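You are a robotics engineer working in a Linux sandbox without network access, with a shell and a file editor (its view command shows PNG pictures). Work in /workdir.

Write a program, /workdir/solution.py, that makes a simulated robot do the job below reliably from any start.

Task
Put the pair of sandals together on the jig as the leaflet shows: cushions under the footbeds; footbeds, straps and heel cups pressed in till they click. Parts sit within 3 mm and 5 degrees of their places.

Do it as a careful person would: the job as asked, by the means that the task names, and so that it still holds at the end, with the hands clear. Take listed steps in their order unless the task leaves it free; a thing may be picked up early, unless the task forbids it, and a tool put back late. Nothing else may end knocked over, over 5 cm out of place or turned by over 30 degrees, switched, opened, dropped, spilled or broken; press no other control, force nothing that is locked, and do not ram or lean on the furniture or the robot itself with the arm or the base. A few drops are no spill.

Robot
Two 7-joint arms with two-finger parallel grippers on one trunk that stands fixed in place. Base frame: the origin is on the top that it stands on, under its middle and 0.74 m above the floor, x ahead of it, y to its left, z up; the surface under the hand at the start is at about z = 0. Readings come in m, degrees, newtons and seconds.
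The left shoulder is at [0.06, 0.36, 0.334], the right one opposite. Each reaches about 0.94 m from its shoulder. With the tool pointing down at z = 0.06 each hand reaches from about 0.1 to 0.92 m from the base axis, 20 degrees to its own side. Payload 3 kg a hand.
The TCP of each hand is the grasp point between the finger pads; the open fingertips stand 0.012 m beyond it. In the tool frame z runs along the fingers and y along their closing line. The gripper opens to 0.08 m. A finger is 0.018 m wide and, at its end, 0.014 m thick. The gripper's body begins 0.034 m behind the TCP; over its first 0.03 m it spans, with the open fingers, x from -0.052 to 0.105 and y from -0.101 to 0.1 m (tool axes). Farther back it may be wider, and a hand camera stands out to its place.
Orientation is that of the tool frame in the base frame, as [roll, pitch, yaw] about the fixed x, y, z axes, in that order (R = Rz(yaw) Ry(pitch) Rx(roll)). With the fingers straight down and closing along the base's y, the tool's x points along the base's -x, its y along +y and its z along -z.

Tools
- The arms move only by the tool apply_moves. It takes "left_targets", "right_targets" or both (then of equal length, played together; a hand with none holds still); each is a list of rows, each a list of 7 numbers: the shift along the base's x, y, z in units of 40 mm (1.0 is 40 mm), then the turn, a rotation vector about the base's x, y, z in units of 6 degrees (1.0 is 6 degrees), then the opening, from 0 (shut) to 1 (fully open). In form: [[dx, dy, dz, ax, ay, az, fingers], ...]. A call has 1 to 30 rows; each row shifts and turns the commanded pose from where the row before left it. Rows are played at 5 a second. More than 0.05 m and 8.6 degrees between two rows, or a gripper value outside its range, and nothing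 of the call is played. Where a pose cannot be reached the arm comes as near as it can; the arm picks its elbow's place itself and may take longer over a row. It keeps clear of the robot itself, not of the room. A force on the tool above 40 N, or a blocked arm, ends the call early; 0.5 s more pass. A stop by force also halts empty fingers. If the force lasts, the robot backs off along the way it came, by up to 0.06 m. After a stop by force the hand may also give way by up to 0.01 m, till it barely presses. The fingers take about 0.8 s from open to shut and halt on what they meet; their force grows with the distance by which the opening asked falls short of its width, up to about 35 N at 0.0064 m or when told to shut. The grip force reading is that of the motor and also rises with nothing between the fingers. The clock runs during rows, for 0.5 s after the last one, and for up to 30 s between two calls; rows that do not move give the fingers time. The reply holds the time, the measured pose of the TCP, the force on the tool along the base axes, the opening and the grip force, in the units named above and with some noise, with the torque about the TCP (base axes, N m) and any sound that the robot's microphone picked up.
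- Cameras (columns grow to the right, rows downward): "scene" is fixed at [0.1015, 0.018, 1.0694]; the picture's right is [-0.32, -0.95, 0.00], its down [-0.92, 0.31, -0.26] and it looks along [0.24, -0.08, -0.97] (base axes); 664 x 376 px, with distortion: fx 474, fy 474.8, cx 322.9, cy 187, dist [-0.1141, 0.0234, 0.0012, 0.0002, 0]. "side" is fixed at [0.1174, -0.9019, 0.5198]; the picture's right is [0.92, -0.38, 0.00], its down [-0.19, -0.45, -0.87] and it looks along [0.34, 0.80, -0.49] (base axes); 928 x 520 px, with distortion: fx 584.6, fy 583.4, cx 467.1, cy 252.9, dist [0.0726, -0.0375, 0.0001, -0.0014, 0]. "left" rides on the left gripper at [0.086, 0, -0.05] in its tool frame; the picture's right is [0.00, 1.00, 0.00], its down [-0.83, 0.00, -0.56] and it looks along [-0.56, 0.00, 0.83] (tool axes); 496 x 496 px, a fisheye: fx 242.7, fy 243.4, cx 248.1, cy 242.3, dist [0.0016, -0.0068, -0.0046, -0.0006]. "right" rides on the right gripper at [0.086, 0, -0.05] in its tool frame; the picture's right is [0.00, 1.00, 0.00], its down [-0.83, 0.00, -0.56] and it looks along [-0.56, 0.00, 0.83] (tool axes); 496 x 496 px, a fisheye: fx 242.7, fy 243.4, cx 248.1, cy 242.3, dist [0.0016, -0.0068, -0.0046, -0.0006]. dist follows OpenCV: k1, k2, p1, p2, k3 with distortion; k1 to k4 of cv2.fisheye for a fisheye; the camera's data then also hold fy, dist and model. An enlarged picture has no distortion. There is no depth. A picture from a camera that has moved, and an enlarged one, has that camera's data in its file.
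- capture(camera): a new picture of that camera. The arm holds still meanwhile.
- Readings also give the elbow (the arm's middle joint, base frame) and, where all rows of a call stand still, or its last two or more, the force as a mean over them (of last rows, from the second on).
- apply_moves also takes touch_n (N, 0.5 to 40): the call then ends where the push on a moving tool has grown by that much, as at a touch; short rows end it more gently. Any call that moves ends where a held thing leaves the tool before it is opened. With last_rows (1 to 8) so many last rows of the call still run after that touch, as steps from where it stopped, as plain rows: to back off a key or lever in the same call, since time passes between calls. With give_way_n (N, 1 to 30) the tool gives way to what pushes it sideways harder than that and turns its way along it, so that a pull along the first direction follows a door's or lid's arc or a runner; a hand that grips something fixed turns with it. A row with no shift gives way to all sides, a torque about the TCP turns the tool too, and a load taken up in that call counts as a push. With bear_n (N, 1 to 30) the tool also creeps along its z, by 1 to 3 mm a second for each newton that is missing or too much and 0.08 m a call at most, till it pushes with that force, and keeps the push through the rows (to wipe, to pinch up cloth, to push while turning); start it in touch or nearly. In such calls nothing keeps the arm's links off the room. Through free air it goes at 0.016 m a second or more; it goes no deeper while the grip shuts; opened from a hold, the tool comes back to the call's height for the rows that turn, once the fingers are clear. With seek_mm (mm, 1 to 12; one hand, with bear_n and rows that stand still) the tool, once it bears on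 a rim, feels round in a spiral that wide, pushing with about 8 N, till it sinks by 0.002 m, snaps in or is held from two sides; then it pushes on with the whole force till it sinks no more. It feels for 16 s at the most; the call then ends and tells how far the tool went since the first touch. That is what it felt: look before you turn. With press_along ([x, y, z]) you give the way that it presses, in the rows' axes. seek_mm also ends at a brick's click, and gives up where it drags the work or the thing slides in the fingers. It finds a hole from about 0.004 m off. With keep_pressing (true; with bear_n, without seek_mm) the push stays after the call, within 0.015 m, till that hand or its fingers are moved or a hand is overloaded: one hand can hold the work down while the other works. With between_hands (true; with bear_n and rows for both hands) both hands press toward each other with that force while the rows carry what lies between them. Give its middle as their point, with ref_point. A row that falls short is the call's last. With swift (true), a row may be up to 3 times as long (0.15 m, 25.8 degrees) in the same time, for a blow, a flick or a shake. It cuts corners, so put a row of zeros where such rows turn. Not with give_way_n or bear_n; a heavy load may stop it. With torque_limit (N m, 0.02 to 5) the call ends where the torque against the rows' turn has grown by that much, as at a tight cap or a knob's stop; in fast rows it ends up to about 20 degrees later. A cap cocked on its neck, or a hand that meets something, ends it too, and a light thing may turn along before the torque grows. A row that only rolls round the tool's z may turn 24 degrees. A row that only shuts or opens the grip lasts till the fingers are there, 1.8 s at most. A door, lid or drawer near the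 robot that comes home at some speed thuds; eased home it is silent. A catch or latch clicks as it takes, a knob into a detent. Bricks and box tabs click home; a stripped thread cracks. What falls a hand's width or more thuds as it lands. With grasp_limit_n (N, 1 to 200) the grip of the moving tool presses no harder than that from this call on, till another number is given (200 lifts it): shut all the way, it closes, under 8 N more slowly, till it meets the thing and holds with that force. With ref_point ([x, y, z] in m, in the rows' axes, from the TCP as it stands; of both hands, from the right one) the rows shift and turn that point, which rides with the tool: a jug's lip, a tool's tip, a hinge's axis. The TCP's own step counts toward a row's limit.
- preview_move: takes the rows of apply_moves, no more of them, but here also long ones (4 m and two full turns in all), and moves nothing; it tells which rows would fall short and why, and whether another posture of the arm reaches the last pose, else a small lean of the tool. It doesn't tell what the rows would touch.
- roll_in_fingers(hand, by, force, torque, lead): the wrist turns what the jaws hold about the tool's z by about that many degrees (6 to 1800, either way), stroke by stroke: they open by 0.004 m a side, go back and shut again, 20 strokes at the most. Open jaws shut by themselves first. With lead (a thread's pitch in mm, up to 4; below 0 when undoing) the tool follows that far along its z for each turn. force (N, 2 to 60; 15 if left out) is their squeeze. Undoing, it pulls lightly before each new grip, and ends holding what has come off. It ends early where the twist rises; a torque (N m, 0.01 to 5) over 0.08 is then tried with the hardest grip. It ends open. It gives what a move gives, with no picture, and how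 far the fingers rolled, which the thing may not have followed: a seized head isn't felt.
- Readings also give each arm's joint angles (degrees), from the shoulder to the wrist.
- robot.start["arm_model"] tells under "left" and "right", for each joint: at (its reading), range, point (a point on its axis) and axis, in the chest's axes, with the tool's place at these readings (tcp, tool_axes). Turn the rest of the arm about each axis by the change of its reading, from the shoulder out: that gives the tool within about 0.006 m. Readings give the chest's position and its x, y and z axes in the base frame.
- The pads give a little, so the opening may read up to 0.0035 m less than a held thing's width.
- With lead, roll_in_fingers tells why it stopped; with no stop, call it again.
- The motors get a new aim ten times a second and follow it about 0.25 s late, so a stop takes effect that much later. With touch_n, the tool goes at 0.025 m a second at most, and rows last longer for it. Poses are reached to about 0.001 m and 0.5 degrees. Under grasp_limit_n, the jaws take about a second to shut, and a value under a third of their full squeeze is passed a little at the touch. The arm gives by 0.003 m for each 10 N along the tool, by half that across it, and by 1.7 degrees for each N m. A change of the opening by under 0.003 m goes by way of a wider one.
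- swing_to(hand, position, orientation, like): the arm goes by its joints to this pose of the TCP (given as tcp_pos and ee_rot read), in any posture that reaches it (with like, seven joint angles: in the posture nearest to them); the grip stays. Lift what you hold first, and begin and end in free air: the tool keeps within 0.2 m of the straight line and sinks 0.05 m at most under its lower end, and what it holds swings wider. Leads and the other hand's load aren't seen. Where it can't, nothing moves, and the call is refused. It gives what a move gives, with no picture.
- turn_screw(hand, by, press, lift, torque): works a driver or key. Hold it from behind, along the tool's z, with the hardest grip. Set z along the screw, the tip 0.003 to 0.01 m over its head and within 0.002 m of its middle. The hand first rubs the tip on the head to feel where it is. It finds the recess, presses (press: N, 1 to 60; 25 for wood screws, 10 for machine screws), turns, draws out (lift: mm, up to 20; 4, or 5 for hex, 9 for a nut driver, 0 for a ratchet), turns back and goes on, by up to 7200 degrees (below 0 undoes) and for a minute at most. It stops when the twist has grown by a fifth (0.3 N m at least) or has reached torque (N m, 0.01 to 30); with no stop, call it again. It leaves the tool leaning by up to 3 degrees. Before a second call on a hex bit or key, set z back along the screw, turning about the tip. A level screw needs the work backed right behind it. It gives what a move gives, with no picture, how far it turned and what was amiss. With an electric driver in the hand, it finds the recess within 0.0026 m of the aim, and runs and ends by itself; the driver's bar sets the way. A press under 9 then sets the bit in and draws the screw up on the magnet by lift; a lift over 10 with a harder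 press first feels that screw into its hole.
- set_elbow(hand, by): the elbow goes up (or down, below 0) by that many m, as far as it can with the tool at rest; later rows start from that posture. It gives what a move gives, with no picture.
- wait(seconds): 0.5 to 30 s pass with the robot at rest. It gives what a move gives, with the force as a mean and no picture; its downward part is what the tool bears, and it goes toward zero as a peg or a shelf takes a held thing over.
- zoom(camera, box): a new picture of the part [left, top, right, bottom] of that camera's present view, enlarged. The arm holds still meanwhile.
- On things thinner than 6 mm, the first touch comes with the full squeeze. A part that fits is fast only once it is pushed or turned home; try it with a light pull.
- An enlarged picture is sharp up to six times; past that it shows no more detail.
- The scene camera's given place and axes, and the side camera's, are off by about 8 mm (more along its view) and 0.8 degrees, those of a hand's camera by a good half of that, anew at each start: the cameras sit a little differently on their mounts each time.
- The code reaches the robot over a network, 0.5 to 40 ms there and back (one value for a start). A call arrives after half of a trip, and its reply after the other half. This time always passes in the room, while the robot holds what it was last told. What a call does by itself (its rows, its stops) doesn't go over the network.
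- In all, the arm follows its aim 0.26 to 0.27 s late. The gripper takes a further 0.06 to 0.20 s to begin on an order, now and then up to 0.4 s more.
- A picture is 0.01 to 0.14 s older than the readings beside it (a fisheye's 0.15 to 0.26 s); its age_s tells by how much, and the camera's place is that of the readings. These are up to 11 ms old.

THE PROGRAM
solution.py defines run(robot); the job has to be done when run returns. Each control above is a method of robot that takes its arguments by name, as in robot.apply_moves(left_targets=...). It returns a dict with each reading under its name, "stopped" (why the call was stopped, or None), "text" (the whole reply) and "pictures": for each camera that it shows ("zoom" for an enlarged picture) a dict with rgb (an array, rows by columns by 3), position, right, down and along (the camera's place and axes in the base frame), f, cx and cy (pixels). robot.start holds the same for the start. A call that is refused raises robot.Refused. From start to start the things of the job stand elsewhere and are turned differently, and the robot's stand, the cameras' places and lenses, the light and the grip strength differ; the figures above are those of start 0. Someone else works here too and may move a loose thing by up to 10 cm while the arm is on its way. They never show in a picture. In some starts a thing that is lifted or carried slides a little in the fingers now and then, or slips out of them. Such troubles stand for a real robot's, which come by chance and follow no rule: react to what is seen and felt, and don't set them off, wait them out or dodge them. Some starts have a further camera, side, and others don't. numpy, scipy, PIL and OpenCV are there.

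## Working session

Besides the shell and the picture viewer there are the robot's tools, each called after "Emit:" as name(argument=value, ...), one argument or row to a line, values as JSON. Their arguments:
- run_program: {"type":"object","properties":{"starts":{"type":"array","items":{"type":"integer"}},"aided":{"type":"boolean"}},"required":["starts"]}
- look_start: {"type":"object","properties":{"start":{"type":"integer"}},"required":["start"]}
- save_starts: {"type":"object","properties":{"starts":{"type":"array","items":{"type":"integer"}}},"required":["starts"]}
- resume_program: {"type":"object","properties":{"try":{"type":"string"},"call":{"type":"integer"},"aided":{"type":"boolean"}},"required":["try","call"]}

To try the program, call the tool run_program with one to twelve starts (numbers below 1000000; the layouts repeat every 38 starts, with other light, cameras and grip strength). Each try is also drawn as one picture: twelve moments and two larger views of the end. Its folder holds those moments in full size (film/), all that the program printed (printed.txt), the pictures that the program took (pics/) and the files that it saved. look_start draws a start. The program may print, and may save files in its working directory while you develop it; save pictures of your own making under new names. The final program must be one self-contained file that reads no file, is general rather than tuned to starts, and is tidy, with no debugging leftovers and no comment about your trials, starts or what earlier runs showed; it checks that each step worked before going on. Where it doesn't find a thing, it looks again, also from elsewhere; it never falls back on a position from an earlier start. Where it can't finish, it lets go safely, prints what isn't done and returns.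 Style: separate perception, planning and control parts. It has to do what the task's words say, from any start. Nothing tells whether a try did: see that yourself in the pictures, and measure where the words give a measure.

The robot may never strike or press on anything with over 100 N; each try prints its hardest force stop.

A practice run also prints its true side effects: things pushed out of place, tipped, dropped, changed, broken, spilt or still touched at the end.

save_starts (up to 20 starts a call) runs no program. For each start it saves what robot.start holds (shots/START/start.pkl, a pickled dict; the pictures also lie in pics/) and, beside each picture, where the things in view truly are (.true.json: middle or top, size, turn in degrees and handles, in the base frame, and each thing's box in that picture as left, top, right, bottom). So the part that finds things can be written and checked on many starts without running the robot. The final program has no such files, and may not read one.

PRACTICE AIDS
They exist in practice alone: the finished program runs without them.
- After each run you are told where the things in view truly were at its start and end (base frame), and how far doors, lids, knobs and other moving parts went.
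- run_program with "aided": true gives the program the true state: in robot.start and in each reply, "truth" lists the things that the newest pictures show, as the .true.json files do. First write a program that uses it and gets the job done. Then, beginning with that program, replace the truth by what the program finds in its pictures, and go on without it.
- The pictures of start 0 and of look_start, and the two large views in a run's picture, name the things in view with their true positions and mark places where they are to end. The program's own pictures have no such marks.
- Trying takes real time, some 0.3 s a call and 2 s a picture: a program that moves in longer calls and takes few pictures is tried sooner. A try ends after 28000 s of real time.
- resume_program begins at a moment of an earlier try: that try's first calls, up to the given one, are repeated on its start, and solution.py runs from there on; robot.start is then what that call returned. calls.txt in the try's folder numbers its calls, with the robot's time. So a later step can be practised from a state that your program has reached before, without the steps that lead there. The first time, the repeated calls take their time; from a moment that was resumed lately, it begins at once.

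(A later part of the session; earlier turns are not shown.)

```bash
cd /workdir/dev; cat src/00_base.py src/10_parts.py
```

```text
"""Puts a pair of sandals together on their jig, in the order of the leaflet.

The file has these parts: geometry, the models of the parts, perception (pictures to poses and obstacles),
planning (grasps, postures and ways), control (the robot's calls) and the job that ties them together.
Lengths are in metres, angles in radians and poses are 4 x 4 matrices in the base frame, unless said otherwise.
"""
from collections import namedtuple
from contextlib import contextmanager, suppress
from dataclasses import dataclass
from functools import cached_property, partial
from itertools import islice, product

import cv2
import numpy as np
from scipy.interpolate import CubicSpline
from scipy.ndimage import label
from scipy.sparse.csgraph import dijkstra
from scipy.spatial import cKDTree
from scipy.spatial.transform import Rotation

MM = 0.001
DEG = np.pi / 180
HANDS = ("left", "right")
X, Y, Z = np.eye(3)

# ======================================================================================================================
# Geometry
# ======================================================================================================================


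def turn(axis, angle):
    """Rotation matrices about the x (0), y (1) or z (2) axis, one for each angle."""
    angle = np.asarray(angle, float)
    i, j = (axis + 1) % 3, (axis + 2) % 3
    matrix = np.zeros(angle.shape + (3, 3))
    matrix[..., axis, axis] = 1
    matrix[..., i, i] = matrix[..., j, j] = np.cos(angle)
    matrix[..., j, i] = np.sin(angle)
    matrix[..., i, j] = -np.sin(angle)
    return matrix


def frame(position=(0, 0, 0), rotation=np.eye(3)):
    pose = np.eye(4)
    pose[:3, :3], pose[:3, 3] = rotation, position
    return pose


def inverse(pose):
    return frame(-pose[:3, :3].T @ pose[:3, 3], pose[:3, :3].T)


def carry(pose, points):
    """Points given in the frame of a pose, as seen from outside it."""
    return np.asarray(points) @ pose[:3, :3].T + pose[:3, 3]


def raised(pose, height):
    return frame((0, 0, height)) @ pose


def nudge(step):
    """The small motion that is given as a shift followed by a rotation vector."""
    return frame(step[:3], Rotation.from_rotvec(step[3:]).as_matrix())


def difference(start, end):
    """The shift and the rotation vector, in base axes, that take one pose to another."""
    return end[:3, 3] - start[:3, 3], Rotation.from_matrix(end[:3, :3] @ start[:3, :3].T).as_rotvec()


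def length(vectors):
    return np.linalg.norm(vectors, axis=-1)


def unit(vectors):
    return vectors / np.maximum(length(vectors), 1e-12)[..., None]


def dot(a, b):
    return np.einsum("...i,...i->...", a, b)


def lean(pose):
    """The angle between a pose's z axis and straight up."""
    return np.arccos(np.clip(pose[2, 2], -1, 1))


def lattice(*axes):
    return np.stack(np.meshgrid(*axes, indexing="ij"), -1).reshape(-1, len(axes))


def thinned(points, spacing):
    return points[np.unique(np.floor(points / spacing), axis=0, return_index=True)[1]]


def spread_out(points, spacing, count):
    """The first few points that keep a spacing from those before them."""
    chosen = []
    while len(points) and len(chosen) < count:
        chosen.append(points[0])
        points = points[length(points - points[0]) > spacing]
    return chosen


def crossing(starts, ends, low, high):
    """At which shares of their lengths lines enter and leave a box."""
    a, b = (np.array([low, high])[:, None] - starts) / (ends - starts + 1e-12)
    return np.minimum(a, b).max(-1).clip(0, 1), np.maximum(a, b).min(-1).clip(0, 1)


def box_skin(low, high, spacing):
    points = lattice(*[np.linspace(a, b, int((b - a) / spacing) + 2) for a, b in zip(low, high)])
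    return points[(np.isclose(points, low) | np.isclose(points, high)).any(1)]


# ======================================================================================================================
# Model of the hand, in the tool frame
# ======================================================================================================================

DOWN = np.diag([-1.0, 1.0, -1.0])
WIDEST, FINGERTIP = 80 * MM, 12.5 * MM
CAMERA_MOUNT = frame((0.0863, 0, -0.0508), turn(2, 90 * DEG) @ turn(0, -34.2 * DEG))
PALM_BOXES = MM * np.array([
    [(-21, -101, -50), (21, 101, -34)],
    [(-31, -103, -108), (31, 103, -50)],
    [(-53, -19, -82), (-30, 19, -44)],
    [(74, -20, -84), (98, 20, -47)],
    [(98, -20, -84), (109, 20, -57)],
    [(30, -14, -115), (80, 14, -62)],
    [(-47, -90, -160), (47, 47, -108)],
])
FINGER_BOXES = MM * np.array([
    [(-9, 0, -5), (9, 15, 12.5)],
    [(-10, 1, -14), (10, 21, -5)],
    [(-11, 2, -34), (11, 27, -14)],
])
PALM_SKIN = np.concatenate([box_skin(low, high, 8 * MM) for low, high in PALM_BOXES])
FINGER_SKIN = np.concatenate([box_skin(low, high, 3.5 * MM) for low, high in FINGER_BOXES])


def finger_skin(opening):
    one = FINGER_SKIN + (0, opening / 2, 0)
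    return np.concatenate([one, one * (1, -1, 1)])


def hand_boxes(opening):
    one = FINGER_BOXES + (0, opening / 2, 0)
    return np.concatenate([PALM_BOXES, one, np.sort(one * (1, -1, 1), axis=1)])


# ======================================================================================================================
# Models of the parts, in mm: x points to the toes and z up from the surface that a part stands on
# ======================================================================================================================

RIGHT_SOLE = [
    (-96.9, 0), (-92.6, -15.9), (-80.4, -27.1), (-64.5, -31.9), (-47.8, -32.2), (-31.1, -31.1), (-14.4, -31.7),
    (2.1, -34.5), (18.5, -37.7), (35.1, -39.8), (51.8, -39.1), (67.6, -34.1), (80.9, -24), (91, -10.7), (96.8, 4.8),
    (94.3, 21.1), (83.3, 33.4), (67.6, 38.9), (50.9, 40.1), (34.2, 39.4), (17.6, 37.7), (1.2, 34.3), (-14.8, 29.7),
    (-23, 28.6), (-31.3, 29.5), (-47.7, 32.5), (-64.4, 32.1), (-80.2, 27), (-92.5, 15.9)]
RIGHT_FOOTBED = [
    (-86.6, 0), (-83.6, -10.7), (-75.1, -18), (-64.4, -21.2), (-53.2, -22.5), (-41.9, -22.3), (-30.7, -21.6),
    (-19.4, -21.8), (-8.2, -22.9), (3, -23.6), (8.7, -23.8), (14, -25.6), (19, -28), (24.5, -29.1), (35.7, -30.3),
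    (47, -30.1), (58, -27.7), (67.8, -22.3), (76, -14.5), (82.5, -5.4), (86.6, 5.1), (85.6, 16.2), (78.8, 24.9),
    (68.4, 29.2), (57.3, 30.8), (46, 30.8), (34.8, 30.3), (23.6, 29.3), (18.1, 27.9), (13.2, 25.2), (7.8, 23.8),
    (2.1, 23.7), (-8.8, 21.5), (-19.9, 19.4), (-31.1, 20.1), (-42.2, 22.3), (-53.4, 23), (-64.6, 21.5), (-75.2, 17.9),
    (-83.7, 10.7)]
STUDS = (-20, 73)
POCKETS = ((-58, 14.7), (40, 18.7))
SIDE_SLOTS = ((42, 34, 17.4), (0, 26.5, 17.4), (-40, 25.5, 17.4), (-69, 24.5, 11.4))
RIGHT_PINS = ((-91, -25.5), (-91, 25.5), (75.1, -35.3), (89.7, 34.6))
JIG_TOP, SOLE_TOP, TAB_DEPTH = 21, 20, 11.5
SOLE_AHEAD, SOLE_ASIDE = 8, 56
SIDES = {"left": -1, "right": 1}
TINTED, PLAIN, DRAWN = range(3)
ROUND = 12


def smooth_outline(points, side):
    """A closed curve through the points of a right part's outline, mirrored for a left one."""
    points = np.array(points + points[:1])
    run = np.r_[0, np.cumsum(length(np.diff(points, axis=0)))]
    curve = CubicSpline(run, points, bc_type="periodic")(np.linspace(0, run[-1], 170, endpoint=False))
    return (curve * (1, side))[::side]


def arc(x, y, half_width, half_height, angles):
    return np.c_[x + half_width * np.cos(angles), y + half_height * np.sin(angles)]


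def circle(x, y, radius):
    return arc(x, y, radius, radius, np.linspace(0, 2 * np.pi, int(14 + 2.5 * radius), endpoint=False))


def rectangle(x, y, width, height):
    return (x, y) + np.array([(-1, -1), (1, -1), (1, 1), (-1, 1)]) * (width / 2, height / 2)


class Shape:
    """A body made of prisms: samples of its edges, points on its skin and the space that it fills.

    An edge sample holds a point, the edge's direction, the normals of the two faces that meet there and a style:
    TINTED where the body has its own colour, PLAIN where it has not, DRAWN for a dark line on a face.
    """
    PIXELS_PER_MM = 4

    def __init__(self, spacing=2.5):
        self.spacing = spacing
        self.edges, self.styles = np.zeros((0, 4, 3)), np.zeros(0, int)
        self.faces, self.prisms, self.pockets = [], [], []

    def _walk(self, outline):
        """Points along an anticlockwise outline, with its direction and outward normal there."""
        corners = np.c_[outline, np.zeros(len(outline))]
        sides = np.roll(corners, -1, 0) - corners
        counts = np.maximum(1, np.round(length(sides) / self.spacing)).astype(int)
        shares = np.concatenate([(np.arange(count) + 0.5) / count for count in counts])[:, None]
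        along = unit(sides).repeat(counts, 0)
        return corners.repeat(counts, 0) + shares * sides.repeat(counts, 0), along, np.cross(along, (0, 0, 1))

    def _add_edges(self, points, along, normal_a, normal_b, style, order=(0, 1, 2)):
        samples = np.stack(np.broadcast_arrays(points * MM, along, normal_a, normal_b), 1)
        self.edges = np.concatenate([self.edges, samples[..., order]])
        self.styles = np.r_[self.styles, [style] * len(samples)]

    def prism(self, outline, low, high, style=TINTED, order=(0, 1, 2), ends=(-1, 1), sides=True):
        """Adds an outline drawn out from low to high, which may depend on the place; order names the body's axes."""
        roof = high if callable(high) else lambda places: np.full(len(places), high)
        points, along, outward = self._walk(outline)
        if -1 in ends:
            self._add_edges(points + low * Z, along, -Z, outward, style, order)
        if 1 in ends:
            rising = unit(along + np.outer(roof(points + along) - roof(points), Z))
            self._add_edges(points + np.outer(roof(points), Z), rising, np.cross(outward, rising), outward, style, order)
        normals = np.cross(unit(np.c_[np.roll(outline, -1, 0) - outline, np.zeros(len(outline))]), Z)
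        for index, (x, y, top) in enumerate(np.c_[outline, roof(outline)] if sides else ()):
            column = lattice([x], [y], np.arange(low + self.spacing / 2, top - 0.5, self.spacing))
            self._add_edges(column, Z, normals[index - 1], normals[index], style, order)
        corner = outline.min(0) - 1
        pixels = np.round((outline - corner) * self.PIXELS_PER_MM).astype(np.int32)
        mask = cv2.fillPoly(np.zeros(pixels.max(0) + 2, np.uint8), [np.flip(pixels, 1).copy()], 1) > 0
        self.prisms.append((mask, corner, low, roof, np.argsort(order)))
        inside = corner + 3 * np.argwhere(mask[::3 * self.PIXELS_PER_MM, ::3 * self.PIXELS_PER_MM])
        for height in (np.full(len(inside), low), roof(inside)):
            self.faces.append(np.c_[inside, height][:, order] * MM)
        return self

    def chamfer(self, outline, height, up, size):
        points, along, outward = self._walk(outline)
        self._add_edges(points + height * Z - size * up, along, outward, unit(outward + up), TINTED)
        self._add_edges(points + height * Z - size * outward, along, up, unit(outward + up), TINTED)

    def hole(self, outline, height):
        points, along, outward = self._walk(outline)
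        self._add_edges(points + (0, 0, height), along, (0, 0, 1), -outward, PLAIN)

    def pocket(self, x, radius, floor, height):
        self.hole(circle(x, 0, radius), height)
        self.pockets.append(MM * np.array([x, radius, floor]))
        for face in self.faces:
            inside = length(face[:, :2] - (x * MM, 0)) < radius * MM
            face[inside, 2] = np.minimum(face[inside, 2], floor * MM)

    def line(self, outline, height):
        points, along, _ = self._walk(outline)
        self._add_edges(points + (0, 0, height), along, (0, 0, 1), (0, 0, 1), DRAWN)

    @cached_property
    def skin(self):
        return np.concatenate([self.edges[:, 0]] + self.faces)

    @cached_property
    def sparse_skin(self):
        return thinned(self.skin, 3 * self.spacing * MM)

    @cached_property
    def core(self):
        """Points just inside the body where it has its own colour."""
        points, _, normal_a, normal_b = self.edges[self.styles == TINTED].transpose(1, 0, 2)
        return thinned(points - 0.7 * self.spacing * MM * unit(normal_a + normal_b), 2 * self.spacing * MM)

    @cached_property
    def bounds(self):
        return np.array([self.skin.min(0), self.skin.max(0)])

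    @cached_property
    def middle(self):
        return self.bounds.mean(0)

    @cached_property
    def centroid(self):
        points = lattice(*[np.arange(low + MM / 2, high, 1.5 * MM) for low, high in self.bounds.T])
        return points[self.contains(points)].mean(0)

    @cached_property
    def radius(self):
        return length(self.skin - self.middle).max()

    def contains(self, points):
        near = ((points > self.bounds[0]) & (points < self.bounds[1])).all(-1)
        for x, radius, floor in self.pockets:
            near &= (length(points[..., :2] - (x, 0)) > radius) | (points[..., 2] < floor)
        inside = np.zeros(near.sum(), bool)
        for mask, corner, low, roof, order in self.prisms:
            local = points[near][:, order] / MM
            i, j = np.clip(np.round((local[:, :2] - corner) * self.PIXELS_PER_MM), 0, np.subtract(mask.shape, 1)).T
            between = (local[:, 2] > low) & (local[:, 2] < roof(local))
            inside |= mask[i.astype(int), j.astype(int)] & between
        near[near] = inside
        return near


def jig_shape():
    shape = Shape(4).prism(rectangle(0, 0, 236, 220), 0, JIG_TOP - 1)
    for side in SIDES.values():
        origin = np.array([SOLE_AHEAD, -side * SOLE_ASIDE])
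        shape.line(origin + smooth_outline(RIGHT_SOLE, side), JIG_TOP - 0.4)
        for x, y in origin + np.multiply(RIGHT_PINS, (1, side)):
            shape.prism(circle(x, y, 2.7)[::2], JIG_TOP, JIG_TOP + 10.3, PLAIN, ends=(1,), sides=False)
    return shape


def sole_shape(side):
    shape = Shape(3).prism(smooth_outline(RIGHT_SOLE, side), 0, SOLE_TOP)
    for x in STUDS:
        shape.prism(circle(x, 0, 2.8)[::2], SOLE_TOP, SOLE_TOP + 8, PLAIN, ends=(1,), sides=False)
    for x, radius in POCKETS:
        shape.pocket(x, radius, SOLE_TOP - 9, SOLE_TOP)
    for (x, y, size), sign in product(SIDE_SLOTS, (1, -1)):
        shape.hole(rectangle(x, sign * y, size, 4.4), SOLE_TOP)
    shape.hole(rectangle(-90.5, 0, 4.4, 15.4), SOLE_TOP)
    return shape


def footbed_shape(side):
    shape = Shape(3).prism(smooth_outline(RIGHT_FOOTBED, side), 0, 8)
    for x in STUDS:
        shape.hole(circle(x, 0, 4.8), 8)
    return shape


def strap_shape(span, height):
    half, angles = span / 2, np.linspace(0, np.pi, 33)
    outer, inner = arc(0, 24, half, height - 24, angles), arc(0, 24, half - 3, height - 27, angles[::-1])
    band = np.vstack([outer, (-half, 13), (3 - half, 13), inner, (half - 3, 13), (half, 13)])
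    shape = Shape().prism(band, -8, 8, order=(2, 0, 1))
    for sign in (1, -1):
        shape.prism(rectangle(sign * (half - 1.5), 6.5, 3, 13), -8, 8, PLAIN, order=(2, 0, 1))
    return shape


def cup_rim(places):
    x, y = places[:, 0] + 6, places[:, 1]
    return 38.9 - 0.59 * x / np.where(x < 0, np.hypot(x / 21.5, y / 24.5), 1)


def cup_shape():
    angles = np.linspace(np.pi / 2, 3 * np.pi / 2, 29)
    outer, inner = arc(-6, 0, 23, 26, angles), arc(-6, 0, 20, 23, angles[::-1])
    shape = Shape().prism(np.vstack([(0, 26), outer, (0, -26), (0, -23), inner, (0, 23)]), 12.2, cup_rim)
    for tab in (rectangle(-6, 24.2, 10, 3), rectangle(-6, -24.2, 10, 3), rectangle(-27.5, 0, 3, 14)):
        shape.prism(tab, 0, 13, PLAIN, ends=(-1,))
    return shape


# A hold: the point between the pads, the line along which they close, the part's width there, how far above that point
# the tool should be, how awkward the hold is, and how much wider the fingers have to open where they come in askew.
# At a cost of UNSURE the camera hardly sees how the part hangs, and from FLIMSY on the hold is good for carrying only.
Hold = namedtuple("Hold", "point axis width rise cost gape", defaults=[0])
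UNSURE, FLIMSY = 5.9, 6
# A colour: log(red / green), log(blue / green) and the log of the brightness beside the table's, each with its spread.
Colour = namedtuple("Colour", "mean spread")
TABLE = Colour((0.08, -0.23, 0), (0.045, 0.08, 0.6))
NAVY = Colour((-0.11, 0.24, -1.05), (0.09, 0.14, 0.6))


@dataclass(eq=False)
class Kind:
    """A kind of part, with its lengths in mm."""
    name: str
    shape: Shape
    colour: Colour
    holds: list = ()
    seat: tuple = ()        # its place on the jig or the sole
    lead: float = 0         # how far it sinks into that place
    turns: int = 1          # in how many turns about z it looks the same, or ROUND
    undersides: list = ()   # the directions that may point down when it has tipped over
    drop: float = 0         # how far above its place the fingers have to let go
    crown: tuple = ()       # where it can be pressed, if it is one that latches

    @property
    def clicks(self):
        return bool(self.crown)


def sole_kind(name, side):
    holds = [Hold((-22, -1.2 * side, 12), Y, 61, 4, 0), Hold((-56, 0, 12), Y, 65, 4, 1.5),
             Hold((40, 28, 17), Y, 23.5, 8, 4), Hold((40, -28, 17), Y, 23.5, 8, 4)]
    colour = Colour((0.04, -0.1, 0.2), (0.045, 0.055, 0.35))
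    return Kind(name + " sole", sole_shape(side), colour, holds, (SOLE_AHEAD, -side * SOLE_ASIDE, JIG_TOP), 11)


def footbed_kind(name, side):
    holds = [Hold((-21, -1.1 * side, 5), Y, 42, 9, 0), Hold((42, 0, 5), Y, 61, 9, 2),
             Hold((-54, 0, 5), Y, 45.5, 9, 2.5)]
    colour = Colour((-0.09, 0.14, -0.65), (0.07, 0.09, 0.5))
    return Kind(name + " footbed", footbed_shape(side), colour, holds, (0, 0, SOLE_TOP), 8, crown=(21, 0, 8))


def cushion_kind(name, x, diameter, colour):
    outline = circle(0, 0, diameter / 2)
    shape = Shape(1.5).prism(outline, 0, 9, ends=(), sides=False)
    shape.chamfer(outline, 0, -Z, 1)
    shape.chamfer(outline, 9, Z, 1)
    holds = [Hold((0, 0, 6.5), Y, diameter, 9.5, 0), Hold((0, 0, 4.5), Y, diameter, 4, FLIMSY)]
    return Kind(name, shape, colour, holds, (x, 0, SOLE_TOP - 9), 9, ROUND, drop=7)


def strap_kind(name, x, span, height, colour):
    half, bow = span / 2, height - 24
    high = np.arctan(0.4 * bow / half)
    holds = [Hold((0, 0, 18 + height / 8), Y, span, 4.5, 0), Hold((0, 0, 21 + height / 7), Y, span, 4, 2),
             Hold((0, 0, 24 + bow * np.sin(high)), Y, span * np.cos(high), 11, 4.5),
             Hold((0, 0, height - 3), X, 16, 4, UNSURE)]
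    for across, up in arc(0, 0, 1, 1, np.linspace(0, np.pi, 7)):
        point = (0, (half - 1.5) * across, 24 + (bow - 1.5) * up)
        holds += [Hold(point, X, 16, 2, FLIMSY), Hold(point, unit(across / half * Y + up / bow * Z), 4, 4, FLIMSY + 1)]
    seat = (x, 0, SOLE_TOP - TAB_DEPTH)
    return Kind(name, strap_shape(span, height), colour, holds, seat, TAB_DEPTH, 2, [X, -X], crown=(0, 0, height))


def cup_kind():
    holds = [Hold((-6, 0, 29), Y, 52, 8, 0), Hold((-27, 0, 42), X, 4.5, 3, 3), Hold((-6, 0, 21), Y, 52, 5, FLIMSY)]
    for ahead, across in arc(0, 0, 1, 1, np.linspace(90, 270, 7) * DEG):
        place, axis = np.array([[21.5 * ahead - 6, 24.5 * across]]), ahead * X + across * Y
        holds += [Hold((*place[0], z), axis, 4, 4, FLIMSY + 1) for z in (20, cup_rim(place)[0] - 8)]
    seat = (-63, 0, SOLE_TOP - TAB_DEPTH)
    return Kind("heel cup", cup_shape(), NAVY, holds, seat, TAB_DEPTH, 1, [X, -X], crown=(-24, 0, 52))


JIG = Kind("jig", jig_shape(), Colour((0.22, -0.39, -0.1), (0.05, 0.09, 0.5)))
SOLES = {side: sole_kind(name, side) for name, side in SIDES.items()}
FOOTBEDS = {side: footbed_kind(name, side) for name, side in SIDES.items()}
CUSHIONS = [cushion_kind("heel cushion", -58, 28, Colour((0.83, -0.3, -0.6), (0.24, 0.13, 0.6))),
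            cushion_kind("ball cushion", 40, 36, Colour((0.45, -0.88, -0.35), (0.12, 0.24, 0.6)))]
STRAPS = [strap_kind("toe strap", 42, 71, 44, NAVY),
          strap_kind("instep strap", 0, 56, 55.5, Colour((-0.6, -0.03, -0.6), (0.28, 0.09, 0.6))),
          strap_kind("ankle strap", -40, 54, 64.5, Colour((-0.01, -0.03, -0.33), (0.045, 0.07, 0.35)))]
CUP = cup_kind()
KINDS = [*SOLES.values(), *FOOTBEDS.values(), *CUSHIONS, *STRAPS, CUP]
# The leaflet's steps: each is a kind of part and the side of the sandal that gets it.
STEPS = ([(SOLES[side], side) for side in SIDES.values()]
         + [(kind, side) for side in SIDES.values() for kind in CUSHIONS]
         + [(FOOTBEDS[side], side) for side in SIDES.values()]
         + list(product(STRAPS + [CUP], SIDES.values())))


def resting(kind, rotation):
    """The pose in which a part, turned so, touches the table with its middle over the origin."""
    middle, foot = rotation @ kind.shape.middle, (kind.shape.skin @ rotation[2]).min()
    return frame((-middle[0], -middle[1], -foot), rotation)


def rests(kind):
    """The usual poses of a kind of part on the table, the upright one first."""
    return [resting(kind, turn(1, np.arctan2(down[0], -down[2]))) for down in [-Z, *kind.undersides]]


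def attitudes(kind, height):
    """Poses of a kind of part, with its middle at a height, tipped in all ways that look different."""
    rotations = [turn(1, tilt) @ turn(2, bearing)
                 for tilt in np.arange(0, 91 if kind.turns == ROUND else 181, 18) * DEG
                 for bearing in np.linspace(0, 2 * np.pi / kind.turns, int(19.9 * abs(np.sin(tilt)) / kind.turns) + 1, False)]
    return [frame(height * Z - rotation @ kind.shape.middle, rotation) for rotation in rotations]


def twins(kind, pose):
    """The poses in which a part looks just as in this one."""
    return [pose @ frame(rotation=turn(2, 2 * np.pi * index / kind.turns)) for index in range(kind.turns)]


def deviation(kind, pose, place):
    """How far a part is from a place, and by what angle it is turned from it."""
    shift = length(carry(pose, kind.shape.middle) - carry(place, kind.shape.middle))
    if kind.turns == ROUND:
        return shift, np.arcsin(min(1, length(np.cross(pose[:3, 2], place[:3, 2]))))
    return shift, min(length(difference(twin, place)[1]) for twin in twins(kind, pose))


class Thing:
    """A part or the jig, where it is believed to be. A part that sits in its place has a base: the jig or a sole."""

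    def __init__(self, kind, pose, merit=0):
        self.kind, self.pose, self.merit, self.base = kind, pose, merit, None

    @property
    def middle(self):
        return carry(self.pose, self.kind.shape.middle)

    @property
    def skin(self):
        return carry(self.pose, self.kind.shape.skin)

    @property
    def sparse_skin(self):
        return carry(self.pose, self.kind.shape.sparse_skin)


class Scene:
    """What is known of the table."""

    def __init__(self):
        self.things = []                    # the jig and the parts
        self.lost = []                      # parts that have to be looked for, where they were last
        self.obstacles = np.zeros((0, 3))   # points on all else
        self.bare = np.zeros((0, 3))        # points of the table on which nothing else stands

    def others(self, *things):
        return [thing for thing in self.things if thing not in things]

    def all_of(self, kind):
        return [thing for thing in self.things if thing.kind is kind]

    def loose(self, *kinds):
        return [thing for kind in kinds for thing in self.all_of(kind) if thing.base is None]

    def lacking(self, kind):
        return max(1, sum(wanted is kind for wanted, _ in STEPS)) - len(self.all_of(kind))

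    def add(self, thing):
        """Takes a thing in; where there are too many of its kind then, the least convincing one goes."""
        self.things.append(thing)
        if self.lacking(thing.kind) < 0:
            self.things.remove(min(self.loose(thing.kind), key=lambda other: other.merit))

    def lose(self, part):
        self.things = self.others(part)
        self.lost.append(part)

    def base_for(self, kind, side):
        return self.all_of(JIG if kind is SOLES[side] else SOLES[side])[0]

    def move(self, thing, pose):
        """Gives a thing a new pose; what sits on it goes along."""
        for rider in self.things:
            if rider.base is thing:
                self.move(rider, pose @ inverse(thing.pose) @ rider.pose)
        thing.pose = pose

    def is_cluttered(self, thing):
        """Whether the table is known and hardly any of it is bare around a thing."""
        ring = thing.middle * (1, 1, 0) + turn(2, np.arange(0, 360, 15) * DEG) @ X * (thing.kind.shape.radius + 0.02)
        return len(self.bare) > 0 and (cKDTree(self.bare).query(ring)[0] < 8 * MM).mean() < 0.3

    def skins(self, *left_out):
        return np.concatenate([np.zeros((0, 3))] + [thing.skin for thing in self.others(*left_out)])

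    def points(self, *left_out):
        return np.concatenate([self.obstacles, self.skins(*left_out)])


def seat_on(base, kind):
    return base.pose @ frame(np.multiply(kind.seat, MM))


def is_at(part, seat):
    """Whether a part is as near to a seat as it can only be when it sits in it."""
    shift, angle = deviation(part.kind, part.pose, seat)
    return max(shift, angle * part.kind.shape.radius) < 3.5 * MM
```

```bash
cd /workdir/dev; cat src/60_control.py src/70_scout.py
```

```text
# ======================================================================================================================
# Control
# ======================================================================================================================


class Setback(Exception):
    """A step didn't go as planned."""


class Body:
    """The robot, its latest readings, the sounds that it has heard and whether it has felt a held thing go."""

    def __init__(self, robot):
        self.robot, self.readings, self.sounds = robot, robot.start, []
        self.rested, self.let_slip = True, False

    def ask(self, control, **arguments):
        try:
            reply = getattr(self.robot, control)(**arguments)
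        except self.robot.Refused as refusal:
            raise Setback(f"the robot refused a call ({refusal})") from refusal
        self.sounds += [line for line in reply["text"].splitlines() if line.startswith("heard")]
        return reply

    def call(self, control, **arguments):
        """Runs a control that gives readings, and tells why it was stopped, if it was."""
        self.readings = self.ask(control, **arguments)
        self.rested = control == "wait"
        self.let_slip |= "left the tool" in (self.readings["stopped"] or "")
        return self.readings["stopped"]

    def rest(self):
        """Lets the arms come to rest, so that a picture, which is a little older than the readings, agrees with them."""
        if not self.rested:
            self.call("wait", seconds=0.5)

    @property
    def latched(self):
        """How many parts have been heard to click in and not to come loose again."""
        return sum(line.count("snap") - line.count("pop") for line in self.sounds)


class Arm:
    """One arm with its gripper and its camera."""
    ROW_SHIFT, ROW_TURN = 40 * MM, 6 * DEG

    def __init__(self, body, hand):
        start = body.robot.start
        self.body, self.hand, self.eye = body, hand, Eye()
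        self.chain = Chain(start["arm_model"][hand], start["chest position"])
        self.finder = View(start["pictures"][hand], self.eye, self.tool, self.opening)
        self.fingers = 1.0

    def reading(self, name):
        return self.body.readings[f"{self.hand}_{name}"]

    @property
    def tool(self):
        return frame(self.reading("tcp_pos"), Rotation.from_euler("xyz", self.reading("ee_rot"), degrees=True).as_matrix())

    @property
    def posture(self):
        return np.radians(self.reading("joint angles")) * self.chain.signs

    @property
    def opening(self):
        return self.reading("opening")

    @property
    def touches(self):
        return length(self.reading("wrist_force")) > 4.5

    def rows(self, shift=np.zeros(3), spin=np.zeros(3), count=1):
        return [[*(shift / count / self.ROW_SHIFT).tolist(), *(spin / count / self.ROW_TURN).tolist(), self.fingers]] * count

    def play(self, rows, **options):
        return self.body.call("apply_moves", **{f"{self.hand}_targets": rows}, **options)

    def move(self, target, step=25 * MM, **options):
        """Goes straight to a pose, by so much a row."""
        shift, spin = difference(self.tool, target)
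        count = int(max(length(shift) / step, length(spin) / self.ROW_TURN)) + 1
        return self.play(self.rows(shift, spin, min(count, 30)), **options)

    def sink(self, target):
        """Goes straight to a pose; where that is further down, slowly and only till the hand meets something."""
        if target[2, 3] > self.tool[2, 3]:
            self.move(target, 12 * MM)
        elif self.move(target, 5 * MM, touch_n=6) and self.tool[2, 3] > target[2, 3] + 2.5 * MM:
            raise Setback("the hand met something on its way down")

    def plunge(self, entry, depth, force):
        """Goes to a pose in one row, which strays the least, and then slowly further down till it touches."""
        rows = self.rows(*difference(self.tool, entry)) + self.rows(-depth * Z, count=1 + int(depth / (1.5 * MM)))
        if "blocked" in (self.play(rows, touch_n=force) or ""):
            raise Setback("the arm is blocked")

    def settle(self, target, tolerance):
        """Corrects what a move has left over, till the tool is within a tolerance of a pose or touches something."""
        for done in range(7):
            shift, spin = difference(self.tool, target)
            if self.touches or (length(shift * (1, 1, 0.4)) < tolerance and length(spin) < 0.5 * DEG):
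                return
            if done > 2 and length(shift) > 4 * MM:
                raise Setback("the arm falls short of a pose")
            self.move(target, 12 * MM, touch_n=8)

    def swing(self, posture, halvings=3):
        """Goes to a posture by the joints; where the robot refuses that, in halves."""
        tool = self.chain.tool(posture)
        angles = Rotation.from_matrix(tool[:3, :3]).as_euler("xyz", degrees=True)
        try:
            return self.body.call("swing_to", hand=self.hand, position=tool[:3, 3].tolist(), orientation=angles.tolist(),
                                  like=np.degrees(posture * self.chain.signs).tolist())
        except Setback:
            if not halvings:
                raise
        return self.swing((self.posture + posture) / 2, halvings - 1) or self.swing(posture, halvings - 1)

    def grip(self, opening):
        if abs(opening / WIDEST - self.fingers) > 0.01:
            self.fingers = float(np.clip(opening / WIDEST, 0, 1))
            self.play(self.rows())

    def bear_down(self, force, target):
        """Presses down, and meanwhile makes up for how far the tool has strayed to the side of a pose."""
        aside = np.clip(difference(self.tool, target)[0] * (1, 1, 0), -3 * MM, 3 * MM)
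        self.play(self.rows(aside, count=8), bear_n=force, press_along=[0, 0, -1])

    def shows(self, points):
        self.finder.tool, self.finder.opening = self.tool, self.opening
        return self.finder.shows(points)

    def view(self, thing=None, margin=10 * MM):
        """A new picture, enlarged on a thing and a margin around it if one is given."""
        self.body.rest()
        box = np.r_[0, 0, self.finder.size]
        if thing is not None and self.shows(thing.sparse_skin).any():
            points = thing.sparse_skin[self.shows(thing.sparse_skin)]
            pixels = self.finder.project(np.concatenate([points + margin * way for way in (X, -X, Y, -Y, Z, -Z)]))
            box = np.r_[np.maximum(pixels.min(0) - 6, 0), np.minimum(pixels.max(0) + 6, self.finder.size)]
        if length(box[2:] - box[:2]) > 400:
            picture = self.body.ask("capture", camera=self.hand)["pictures"][self.hand]
        else:
            picture = self.body.ask("zoom", camera=self.hand, box=box.astype(int).tolist())["pictures"]["zoom"]
        return View(picture, self.eye, self.tool, self.opening)


# What a hand holds: the part, the hold that it has on it, and the part's pose in the tool frame.
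Load = namedtuple("Load", "part hold pose")


class Mover:
    """Moves one arm at a time along planned ways, with the other one parked, and keeps track of what it holds."""

    def __init__(self, robot, scene):
        self.body, self.scene = Body(robot), scene
        self.arms = {hand: Arm(self.body, hand) for hand in HANDS}
        self.chains = {hand: arm.chain for hand, arm in self.arms.items()}
        self.arm, self.load, self.random = self.arms[HANDS[0]], None, np.random.default_rng(0)

    def planner(self, *left_out):
        return Planner(self.chains, self.scene, *left_out)

    def take_turn(self, hand):
        if hand != self.arm.hand:
            self.park()
            self.arm = self.arms[hand]

    def park(self):
        if travel(self.arm.posture, PARKED) > 0.3:
            self.go(PARKED[None], np.zeros(1))

    def go(self, postures, costs):
        """Swings to the best of some postures that there is a way to."""
        arm, other = self.arm, self.arms[other_hand(self.arm.hand)]
        held = [self.load.part] if self.load else []
        pilot = Pilot(arm.chain, Terrain(self.scene.points(*held)), other.chain, other.posture)
        skin = carry(self.load.pose, held[0].kind.shape.sparse_skin) if held else np.zeros((0, 3))
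        costs, direct = costs + 0.25 * travel(postures, arm.posture), True
        for _ in range(4 if len(postures) else 0):
            end = postures[costs.argmin()]
            way = pilot.way(arm.posture, end, skin, self.random, direct)
            try:
                stopped = next(filter(None, map(arm.swing, way or ())), None)
            except Setback:
                way, stopped, direct = None, None, False
            self.check_load()
            if stopped:
                raise Setback(f"a swing ended early ({stopped})")
            if way:
                return
            costs = costs + 0.7 * (travel(postures, end) < 1)
        if len(postures) and arm.tool[2, 3] < 0.2:
            outward = unit((arm.tool[:3, 3] - min(arm.chain.shoulder, other.chain.shoulder,
                                                  key=lambda shoulder: length(arm.tool[:3, 3] - shoulder))) * (1, 1, 0))
            arm.move(frame(0.005 * outward + 0.05 * Z) @ arm.tool, touch_n=5)
        raise Setback("there is no way to a pose")

    @contextmanager
    def descent(self):
        """Whatever happens within, the hand goes straight up again to the height that it has now."""
        height = self.arm.tool[2, 3]
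        try:
            yield
        finally:
            if self.arm.tool[2, 3] < height - 3 * MM:
                self.arm.move(raised(self.arm.tool, height - self.arm.tool[2, 3]))
        self.check_load()

    def check_load(self):
        """Brings the held part's pose up to date, and notices if it has left the fingers."""
        if self.load:
            part, hold, pose = self.load
            part.pose = self.arm.tool @ pose
            if self.arm.opening < 0.5 * hold.width * MM - 2.5 * MM or self.body.let_slip:
                self.lose_load()

    def lose_load(self):
        part, self.load = self.load.part, None
        self.scene.lose(part)
        raise Setback(f"the {part.kind.name} slipped out of the fingers")


# ======================================================================================================================
# The job
# ======================================================================================================================


def merit(match, edges=0.5):
    """How convincing a match is, or nothing where it doesn't show the part."""
    return match.edges + 0.5 * match.colour if match.edges > edges and match.colour > 0.55 and match.sight > 0.4 else 0


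class Scout:
    """Takes the cameras around and keeps the scene up to date with what they show."""
    STRIPS = (-0.2, -0.4, 0.0, -0.6, 0.2, -0.8, 0.4, -1.0, 0.6, 0.8, 1.0)
    AROUND_JIG = 0.55

    def __init__(self, mover, scene):
        self.mover, self.scene = mover, scene
        self.outlooks = []

    def go_to_strip(self, y, width=0.28):
        hand = "left" if y > 0.05 else "right"
        self.mover.take_turn(hand)
        self.mover.arm.grip(WIDEST)
        self.mover.go(*self.mover.planner().station(hand, y))
        return np.array([0.36, y, 0]), (0.8, width)

    def go_to_outlook(self, point, distance, hands=HANDS):
        """Brings a camera to bear on a point, from another side than the last times."""
        planner = self.mover.planner()
        for hand in sorted(hands, key=lambda name: name != self.mover.arm.hand):
            postures, costs = planner.outlook(hand, point, distance, self.outlooks[-4:])
            if len(postures):
                self.mover.take_turn(hand)
                self.mover.arm.grip(WIDEST)
                self.mover.go(postures, costs)
                self.outlooks.append(self.mover.arm.tool)
                return
        raise Setback("no camera can be brought to a place")

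    def strips(self):
        """The strips of the table that are worth a look: all of them till the jig is found, then those around it."""
        for jig in self.scene.all_of(JIG):
            return sorted(y for y in self.STRIPS if abs(y - jig.middle[1]) < self.AROUND_JIG)
        return self.STRIPS

    def get_bearings(self):
        """Finds the jig, learns how the cameras sit, maps all that stands around and finds the parts."""
        taken, self.scene.obstacles = {}, back_wall(self.scene.obstacles)
        while ahead := [y for y in self.strips() if y not in taken]:
            area, arm = self.go_to_strip(ahead[0]), self.mover.arm
            views = taken[ahead[0]] = [arm.view()]
            arm.eye.cast = colour_cast([first for first, *_ in taken.values() if first.eye is arm.eye])
            for shift in ((-0.04, 0, 0), (0.04, -0.04 * np.sign(ahead[0] - arm.chain.shoulder[1]), 0)):
                if self.scene.lacking(JIG):
                    self.discover(views[-1], [JIG], *area, loose=play(8, 8, 8, 0, 0, 8))
                arm.move(frame(shift) @ arm.tool)
                views.append(arm.view())
        if self.scene.lacking(JIG):
            raise Setback("the jig wasn't found")
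        self.map_obstacles(taken.values())
        for hand in HANDS:
            self.calibrate(hand)
        self.map_obstacles(taken.values())
        self.survey(KINDS)

    def map_obstacles(self, groups):
        points = standing(np.concatenate([relief(views) for views in groups]))
        for chain in self.mover.chains.values():
            points = points[(length((points - chain.shoulder)[:, :2]) > 0.12) | (points[:, 2] < 0.06)]
        self.scene.obstacles = np.concatenate([points, back_wall(points)])
        self.scene.bare = np.concatenate([bare_table(views[0], points) for views in groups])
        for thing in self.scene.things:
            self.account_for(thing)

    def account_for(self, thing):
        """Takes a thing's own points out of the obstacles."""
        scene, skin = self.scene, thing.skin
        near = cKDTree(skin[:, :2]).query(scene.obstacles[:, :2], distance_upper_bound=16 * MM)[0] < np.inf
        scene.obstacles = scene.obstacles[~near | (scene.obstacles[:, 2] > skin[:, 2].max() + 0.04)]
        scene.bare = np.concatenate([scene.bare, thinned(skin * (1, 1, 0), 4 * MM)])

    def calibrate(self, hand):
        """Learns how a camera sits on its hand, from pictures of the jig from several sides."""
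        jig, arm, views = self.scene.all_of(JIG)[0], self.mover.arms[hand], []
        for distance in (0.3, 0.27, 0.36, 0.27, 0.3, 0.33, 0.24, 0.38, 0.3, 0.25):
            with suppress(Setback):
                self.go_to_outlook(jig.middle, distance, [hand])
                views.append(arm.view(jig))
                if not arm.eye.cast.any():
                    arm.eye.cast = colour_cast([arm.view()])
            if len(views) >= 5:
                arm.eye.correction = np.eye(4)
                match = align(views, jig, [], play(10, 10, 0.3, 0, 0, 3), 14 * MM, mount_play=play(6, 6, 6, 0.7, 0.7, 0.7))
                if match.edges > 0.28:
                    jig.pose = match.pose
                    return
        raise Setback("the jig's pictures don't agree with each other")

    def survey(self, kinds):
        """Looks for parts from above and then, while some are missing, from aslant and from lower down."""
        def missing():
            return [kind for kind in kinds if self.scene.lacking(kind)]

        for width, y in product((0.28, 0.76), self.strips()):
            if wanted := kinds if width < 0.3 else missing():
                with suppress(Setback):
                    area = self.go_to_strip(y, width)
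                    self.discover(self.mover.arm.view(), wanted, *area)
        points = lattice((0.12, 0.4, 0.62), self.strips(), [0])
        for point in points[np.argsort(np.abs(points[:, 1] - self.scene.all_of(JIG)[0].middle[1]))]:
            if missing():
                with suppress(Setback):
                    self.search_near(point, missing())

    def discover(self, view, kinds, middle, size, loose=play(5, 5, 0.5, 0, 0, 8)):
        """Searches an area of a picture for things that rest on the table, and checks each in an enlarged picture."""
        for kind in kinds:
            tried = []
            for score, pose in Search(view, kind, middle, size).proposals(rests(kind)):
                guess = Thing(kind, pose)
                if score < 0.55 or len(tried) == 3 or any(length(guess.middle - place) < 0.03 for place in tried):
                    continue
                if self.stands_apart(guess):
                    tried.append(guess.middle)
                    self.examine(guess, loose)

    def stands_apart(self, thing):
        core = carry(thing.pose, thing.kind.shape.core)
        return (Terrain(self.scene.skins()).headroom(core, 2 * MM) < np.minimum(core[:, 2], -MM)).mean() < 0.2

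    def examine(self, guess, loose):
        view = self.mover.arm.view(guess, 20 * MM)
        rivals = next((pair.values() for pair in (SOLES, FOOTBEDS) if guess.kind in pair.values()), [guess.kind])
        found = [Thing(kind, match.pose, merit(match) - 0.05 * (lean(match.pose) > 0.5)) for kind in rivals
                 for match in Search(view, kind, guess.middle).matches(self.scene.things, loose)
                 if merit(match, 0.62 if self.scene.is_cluttered(guess) else 0.5)]
        best = max(filter(self.stands_apart, found), key=lambda thing: thing.merit, default=None)
        if best:
            best.pose[2, 3] *= best.kind is not JIG
            self.admit(best)

    def admit(self, thing):
        self.scene.add(thing)
        if thing in self.scene.things:
            self.account_for(thing)

    def search_near(self, point, kinds):
        """Looks around a point for missing parts, however they lie and on whatever."""
        self.go_to_outlook(point, 0.3)
        view, finds = self.mover.arm.view(), []
        self.glance(view, point)
        for kind in kinds:
            for place in strays(view, kind, self.scene, point):
                stances = attitudes(kind, place[2])
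                closer = self.mover.arm.view(Thing(kind, frame(place * (1, 1, 0)) @ stances[0]), kind.shape.radius)
                search = Search(closer, kind, place, [min(0.08, 2 * kind.shape.radius)] * 2)
                finds += [Thing(kind, pose, score) for score, pose in search.proposals(stances, 1) if score > 0.5]
        for guess in sorted(finds, key=lambda thing: -thing.merit)[:len(kinds) + 1]:
            if self.scene.lacking(guess.kind):
                self.study(guess)

    def study(self, guess):
        """Looks at what may be a part from three sides, and takes it in if it is one."""
        kind, views = guess.kind, []
        for _ in range(3):
            self.go_to_outlook(guess.middle, 0.18 + kind.shape.radius)
            views.append(self.mover.arm.view(guess, 30 * MM))
        matches = [match for match in free_matches(views, kind, guess.middle, self.scene.things)
                   if merit(match, 0.6) and self.is_possible(Thing(kind, match.pose))]
        if matches:
            best = max(matches, key=lambda match: merit(match) + 0.02 * match.pose[2, 2])
            if kind.turns == ROUND and best.pose[2, 2] < 0:
                best = best._replace(pose=best.pose @ frame(2 * kind.shape.middle, DOWN))
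            for rest in rests(kind):
                tipped = np.cross(best.pose[:3, :3] @ rest[2, :3], Z)
                if best.pose[2, :3] @ rest[2, :3] > np.cos(13 * DEG):
                    middle = frame(carry(best.pose, kind.shape.middle))
                    level = Thing(kind, middle @ nudge([0, 0, 0, *tipped]) @ inverse(middle) @ best.pose)
                    match = align(views, level, self.scene.things, play(2, 2, 2, 0, 0, 3), 2 * MM)
                    best = match if match.edges > best.edges - 0.03 else best
            self.admit(Thing(kind, best.pose, merit(best)))

    def is_possible(self, part):
        """Whether a part could lie so: on something, and neither in the table nor in a known thing."""
        core = carry(part.pose, part.kind.shape.core)
        within = np.any([thing.kind.shape.contains(carry(inverse(thing.pose), core)) for thing in self.scene.things], axis=0)
        hovering = Terrain(self.scene.points()).headroom(part.skin, 12 * MM).min()
        return within.mean() < 0.3 and part.skin[:, 2].min() > -4 * MM and hovering < 25 * MM

    def track(self, thing, loose=play(4, 4, 0.5, 0, 0, 6), reach=5 * MM):
        """Measures a thing anew in an enlarged picture; tells whether it was seen there."""
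        match = align([self.mover.arm.view(thing)], thing, self.scene.others(thing), loose, reach)
        if match.edges < 0.42:
            return False
        self.scene.move(thing, match.pose)
        return True

    def glance(self, view, point):
        """Checks that the loose parts near a point still lie where they did, and looks for those that don't."""
        for part in self.scene.loose(*KINDS):
            if length(part.middle - point) < 0.25:
                match = align([view], part, self.scene.others(part), play(3, 3, 0, 0, 0, 4), 3 * MM)
                if match.sight > 0.6 and match.edges < 0.35 and not self.track(part):
                    self.scene.lose(part)
                    self.discover(view, [part.kind], part.middle, (0.28, 0.28))

    def find_lost(self):
        """Searches around the places where parts were lost, from one side after the other."""
        for part in self.scene.lost[:]:
            self.scene.lost.remove(part)
            for _ in range(3):
                if self.scene.lacking(part.kind):
                    with suppress(Setback):
                        self.search_near(part.middle * (1, 1, 0), [part.kind])

    def measure_load(self):
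        """Measures how the held part sits in the fingers, nearly as before unless it has clearly slid or swung.

        Tells whether it could be made out.
        """
        mover = self.mover
        mover.body.rest()
        mover.check_load()
        part, hold, _ = mover.load
        view, others = mover.arm.view(part), self.scene.others(part)
        pivot = frame(carry(part.pose, np.multiply(hold.point, MM)), view.tool[:3, :3])
        match = align([view], part, others, play(0.4, 0.3, 0.4, 0.4, 1.5, 1), MM, pivot)
        for down, swing, reach in [(0, 0, 3), (0, 0, 8), (5, 0, 3), *product((0, 5), range(-48, 49, 6), [5])]:
            if match.edges < (0.6 if reach == 5 else 0.8):
                start = raised(pivot @ frame(rotation=turn(1, swing * DEG)) @ inverse(pivot) @ part.pose, -down * MM)
                slid = align([view], Thing(part.kind, start), others, play(3, 0.5, 3, 1, 7, 2), reach * MM, pivot)
                if slid.edges > match.edges + 0.07 and slid.sight > match.sight / 2 and slid.colour > 0.25:
                    match = slid
        if match.edges > 0.42:
            part.pose = match.pose
            mover.load = mover.load._replace(pose=inverse(view.tool) @ match.pose)
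        elif mover.arm.opening < 1.5 * MM:
            mover.lose_load()
        return match.edges > 0.42

    def sits(self, part, views):
        """Whether pictures show a part flat in the seat where it is believed to be, rather than cocked on a rim."""
        seat, others, shape = part.pose, self.scene.others(part), part.kind.shape
        best = align(views, part, others, play(0.7, 0.7, 0.3, 0.3, 0.3, 0.5), 1.5 * MM)
        cocked = frame((4 * MM, 0, 5 * MM), turn(1, -part.kind.lead * MM / (1.7 * shape.radius)))
        rivals = [seat @ frame(rotation=way) @ cocked @ frame(rotation=way.T) for way in turn(2, np.arange(8) * 45 * DEG)]
        matches = [align(views, Thing(part.kind, pose), others, play(2, 2, 1, 3, 3, 2), 3 * MM) for pose in rivals]
        best = max([best, *matches], key=lambda match: match.edges + 0.15 * (match is best))
        if best.edges < 0.42:
            self.scene.lose(part)
        part.pose = best.pose
        return best.edges >= 0.42 and is_at(part, seat)
```

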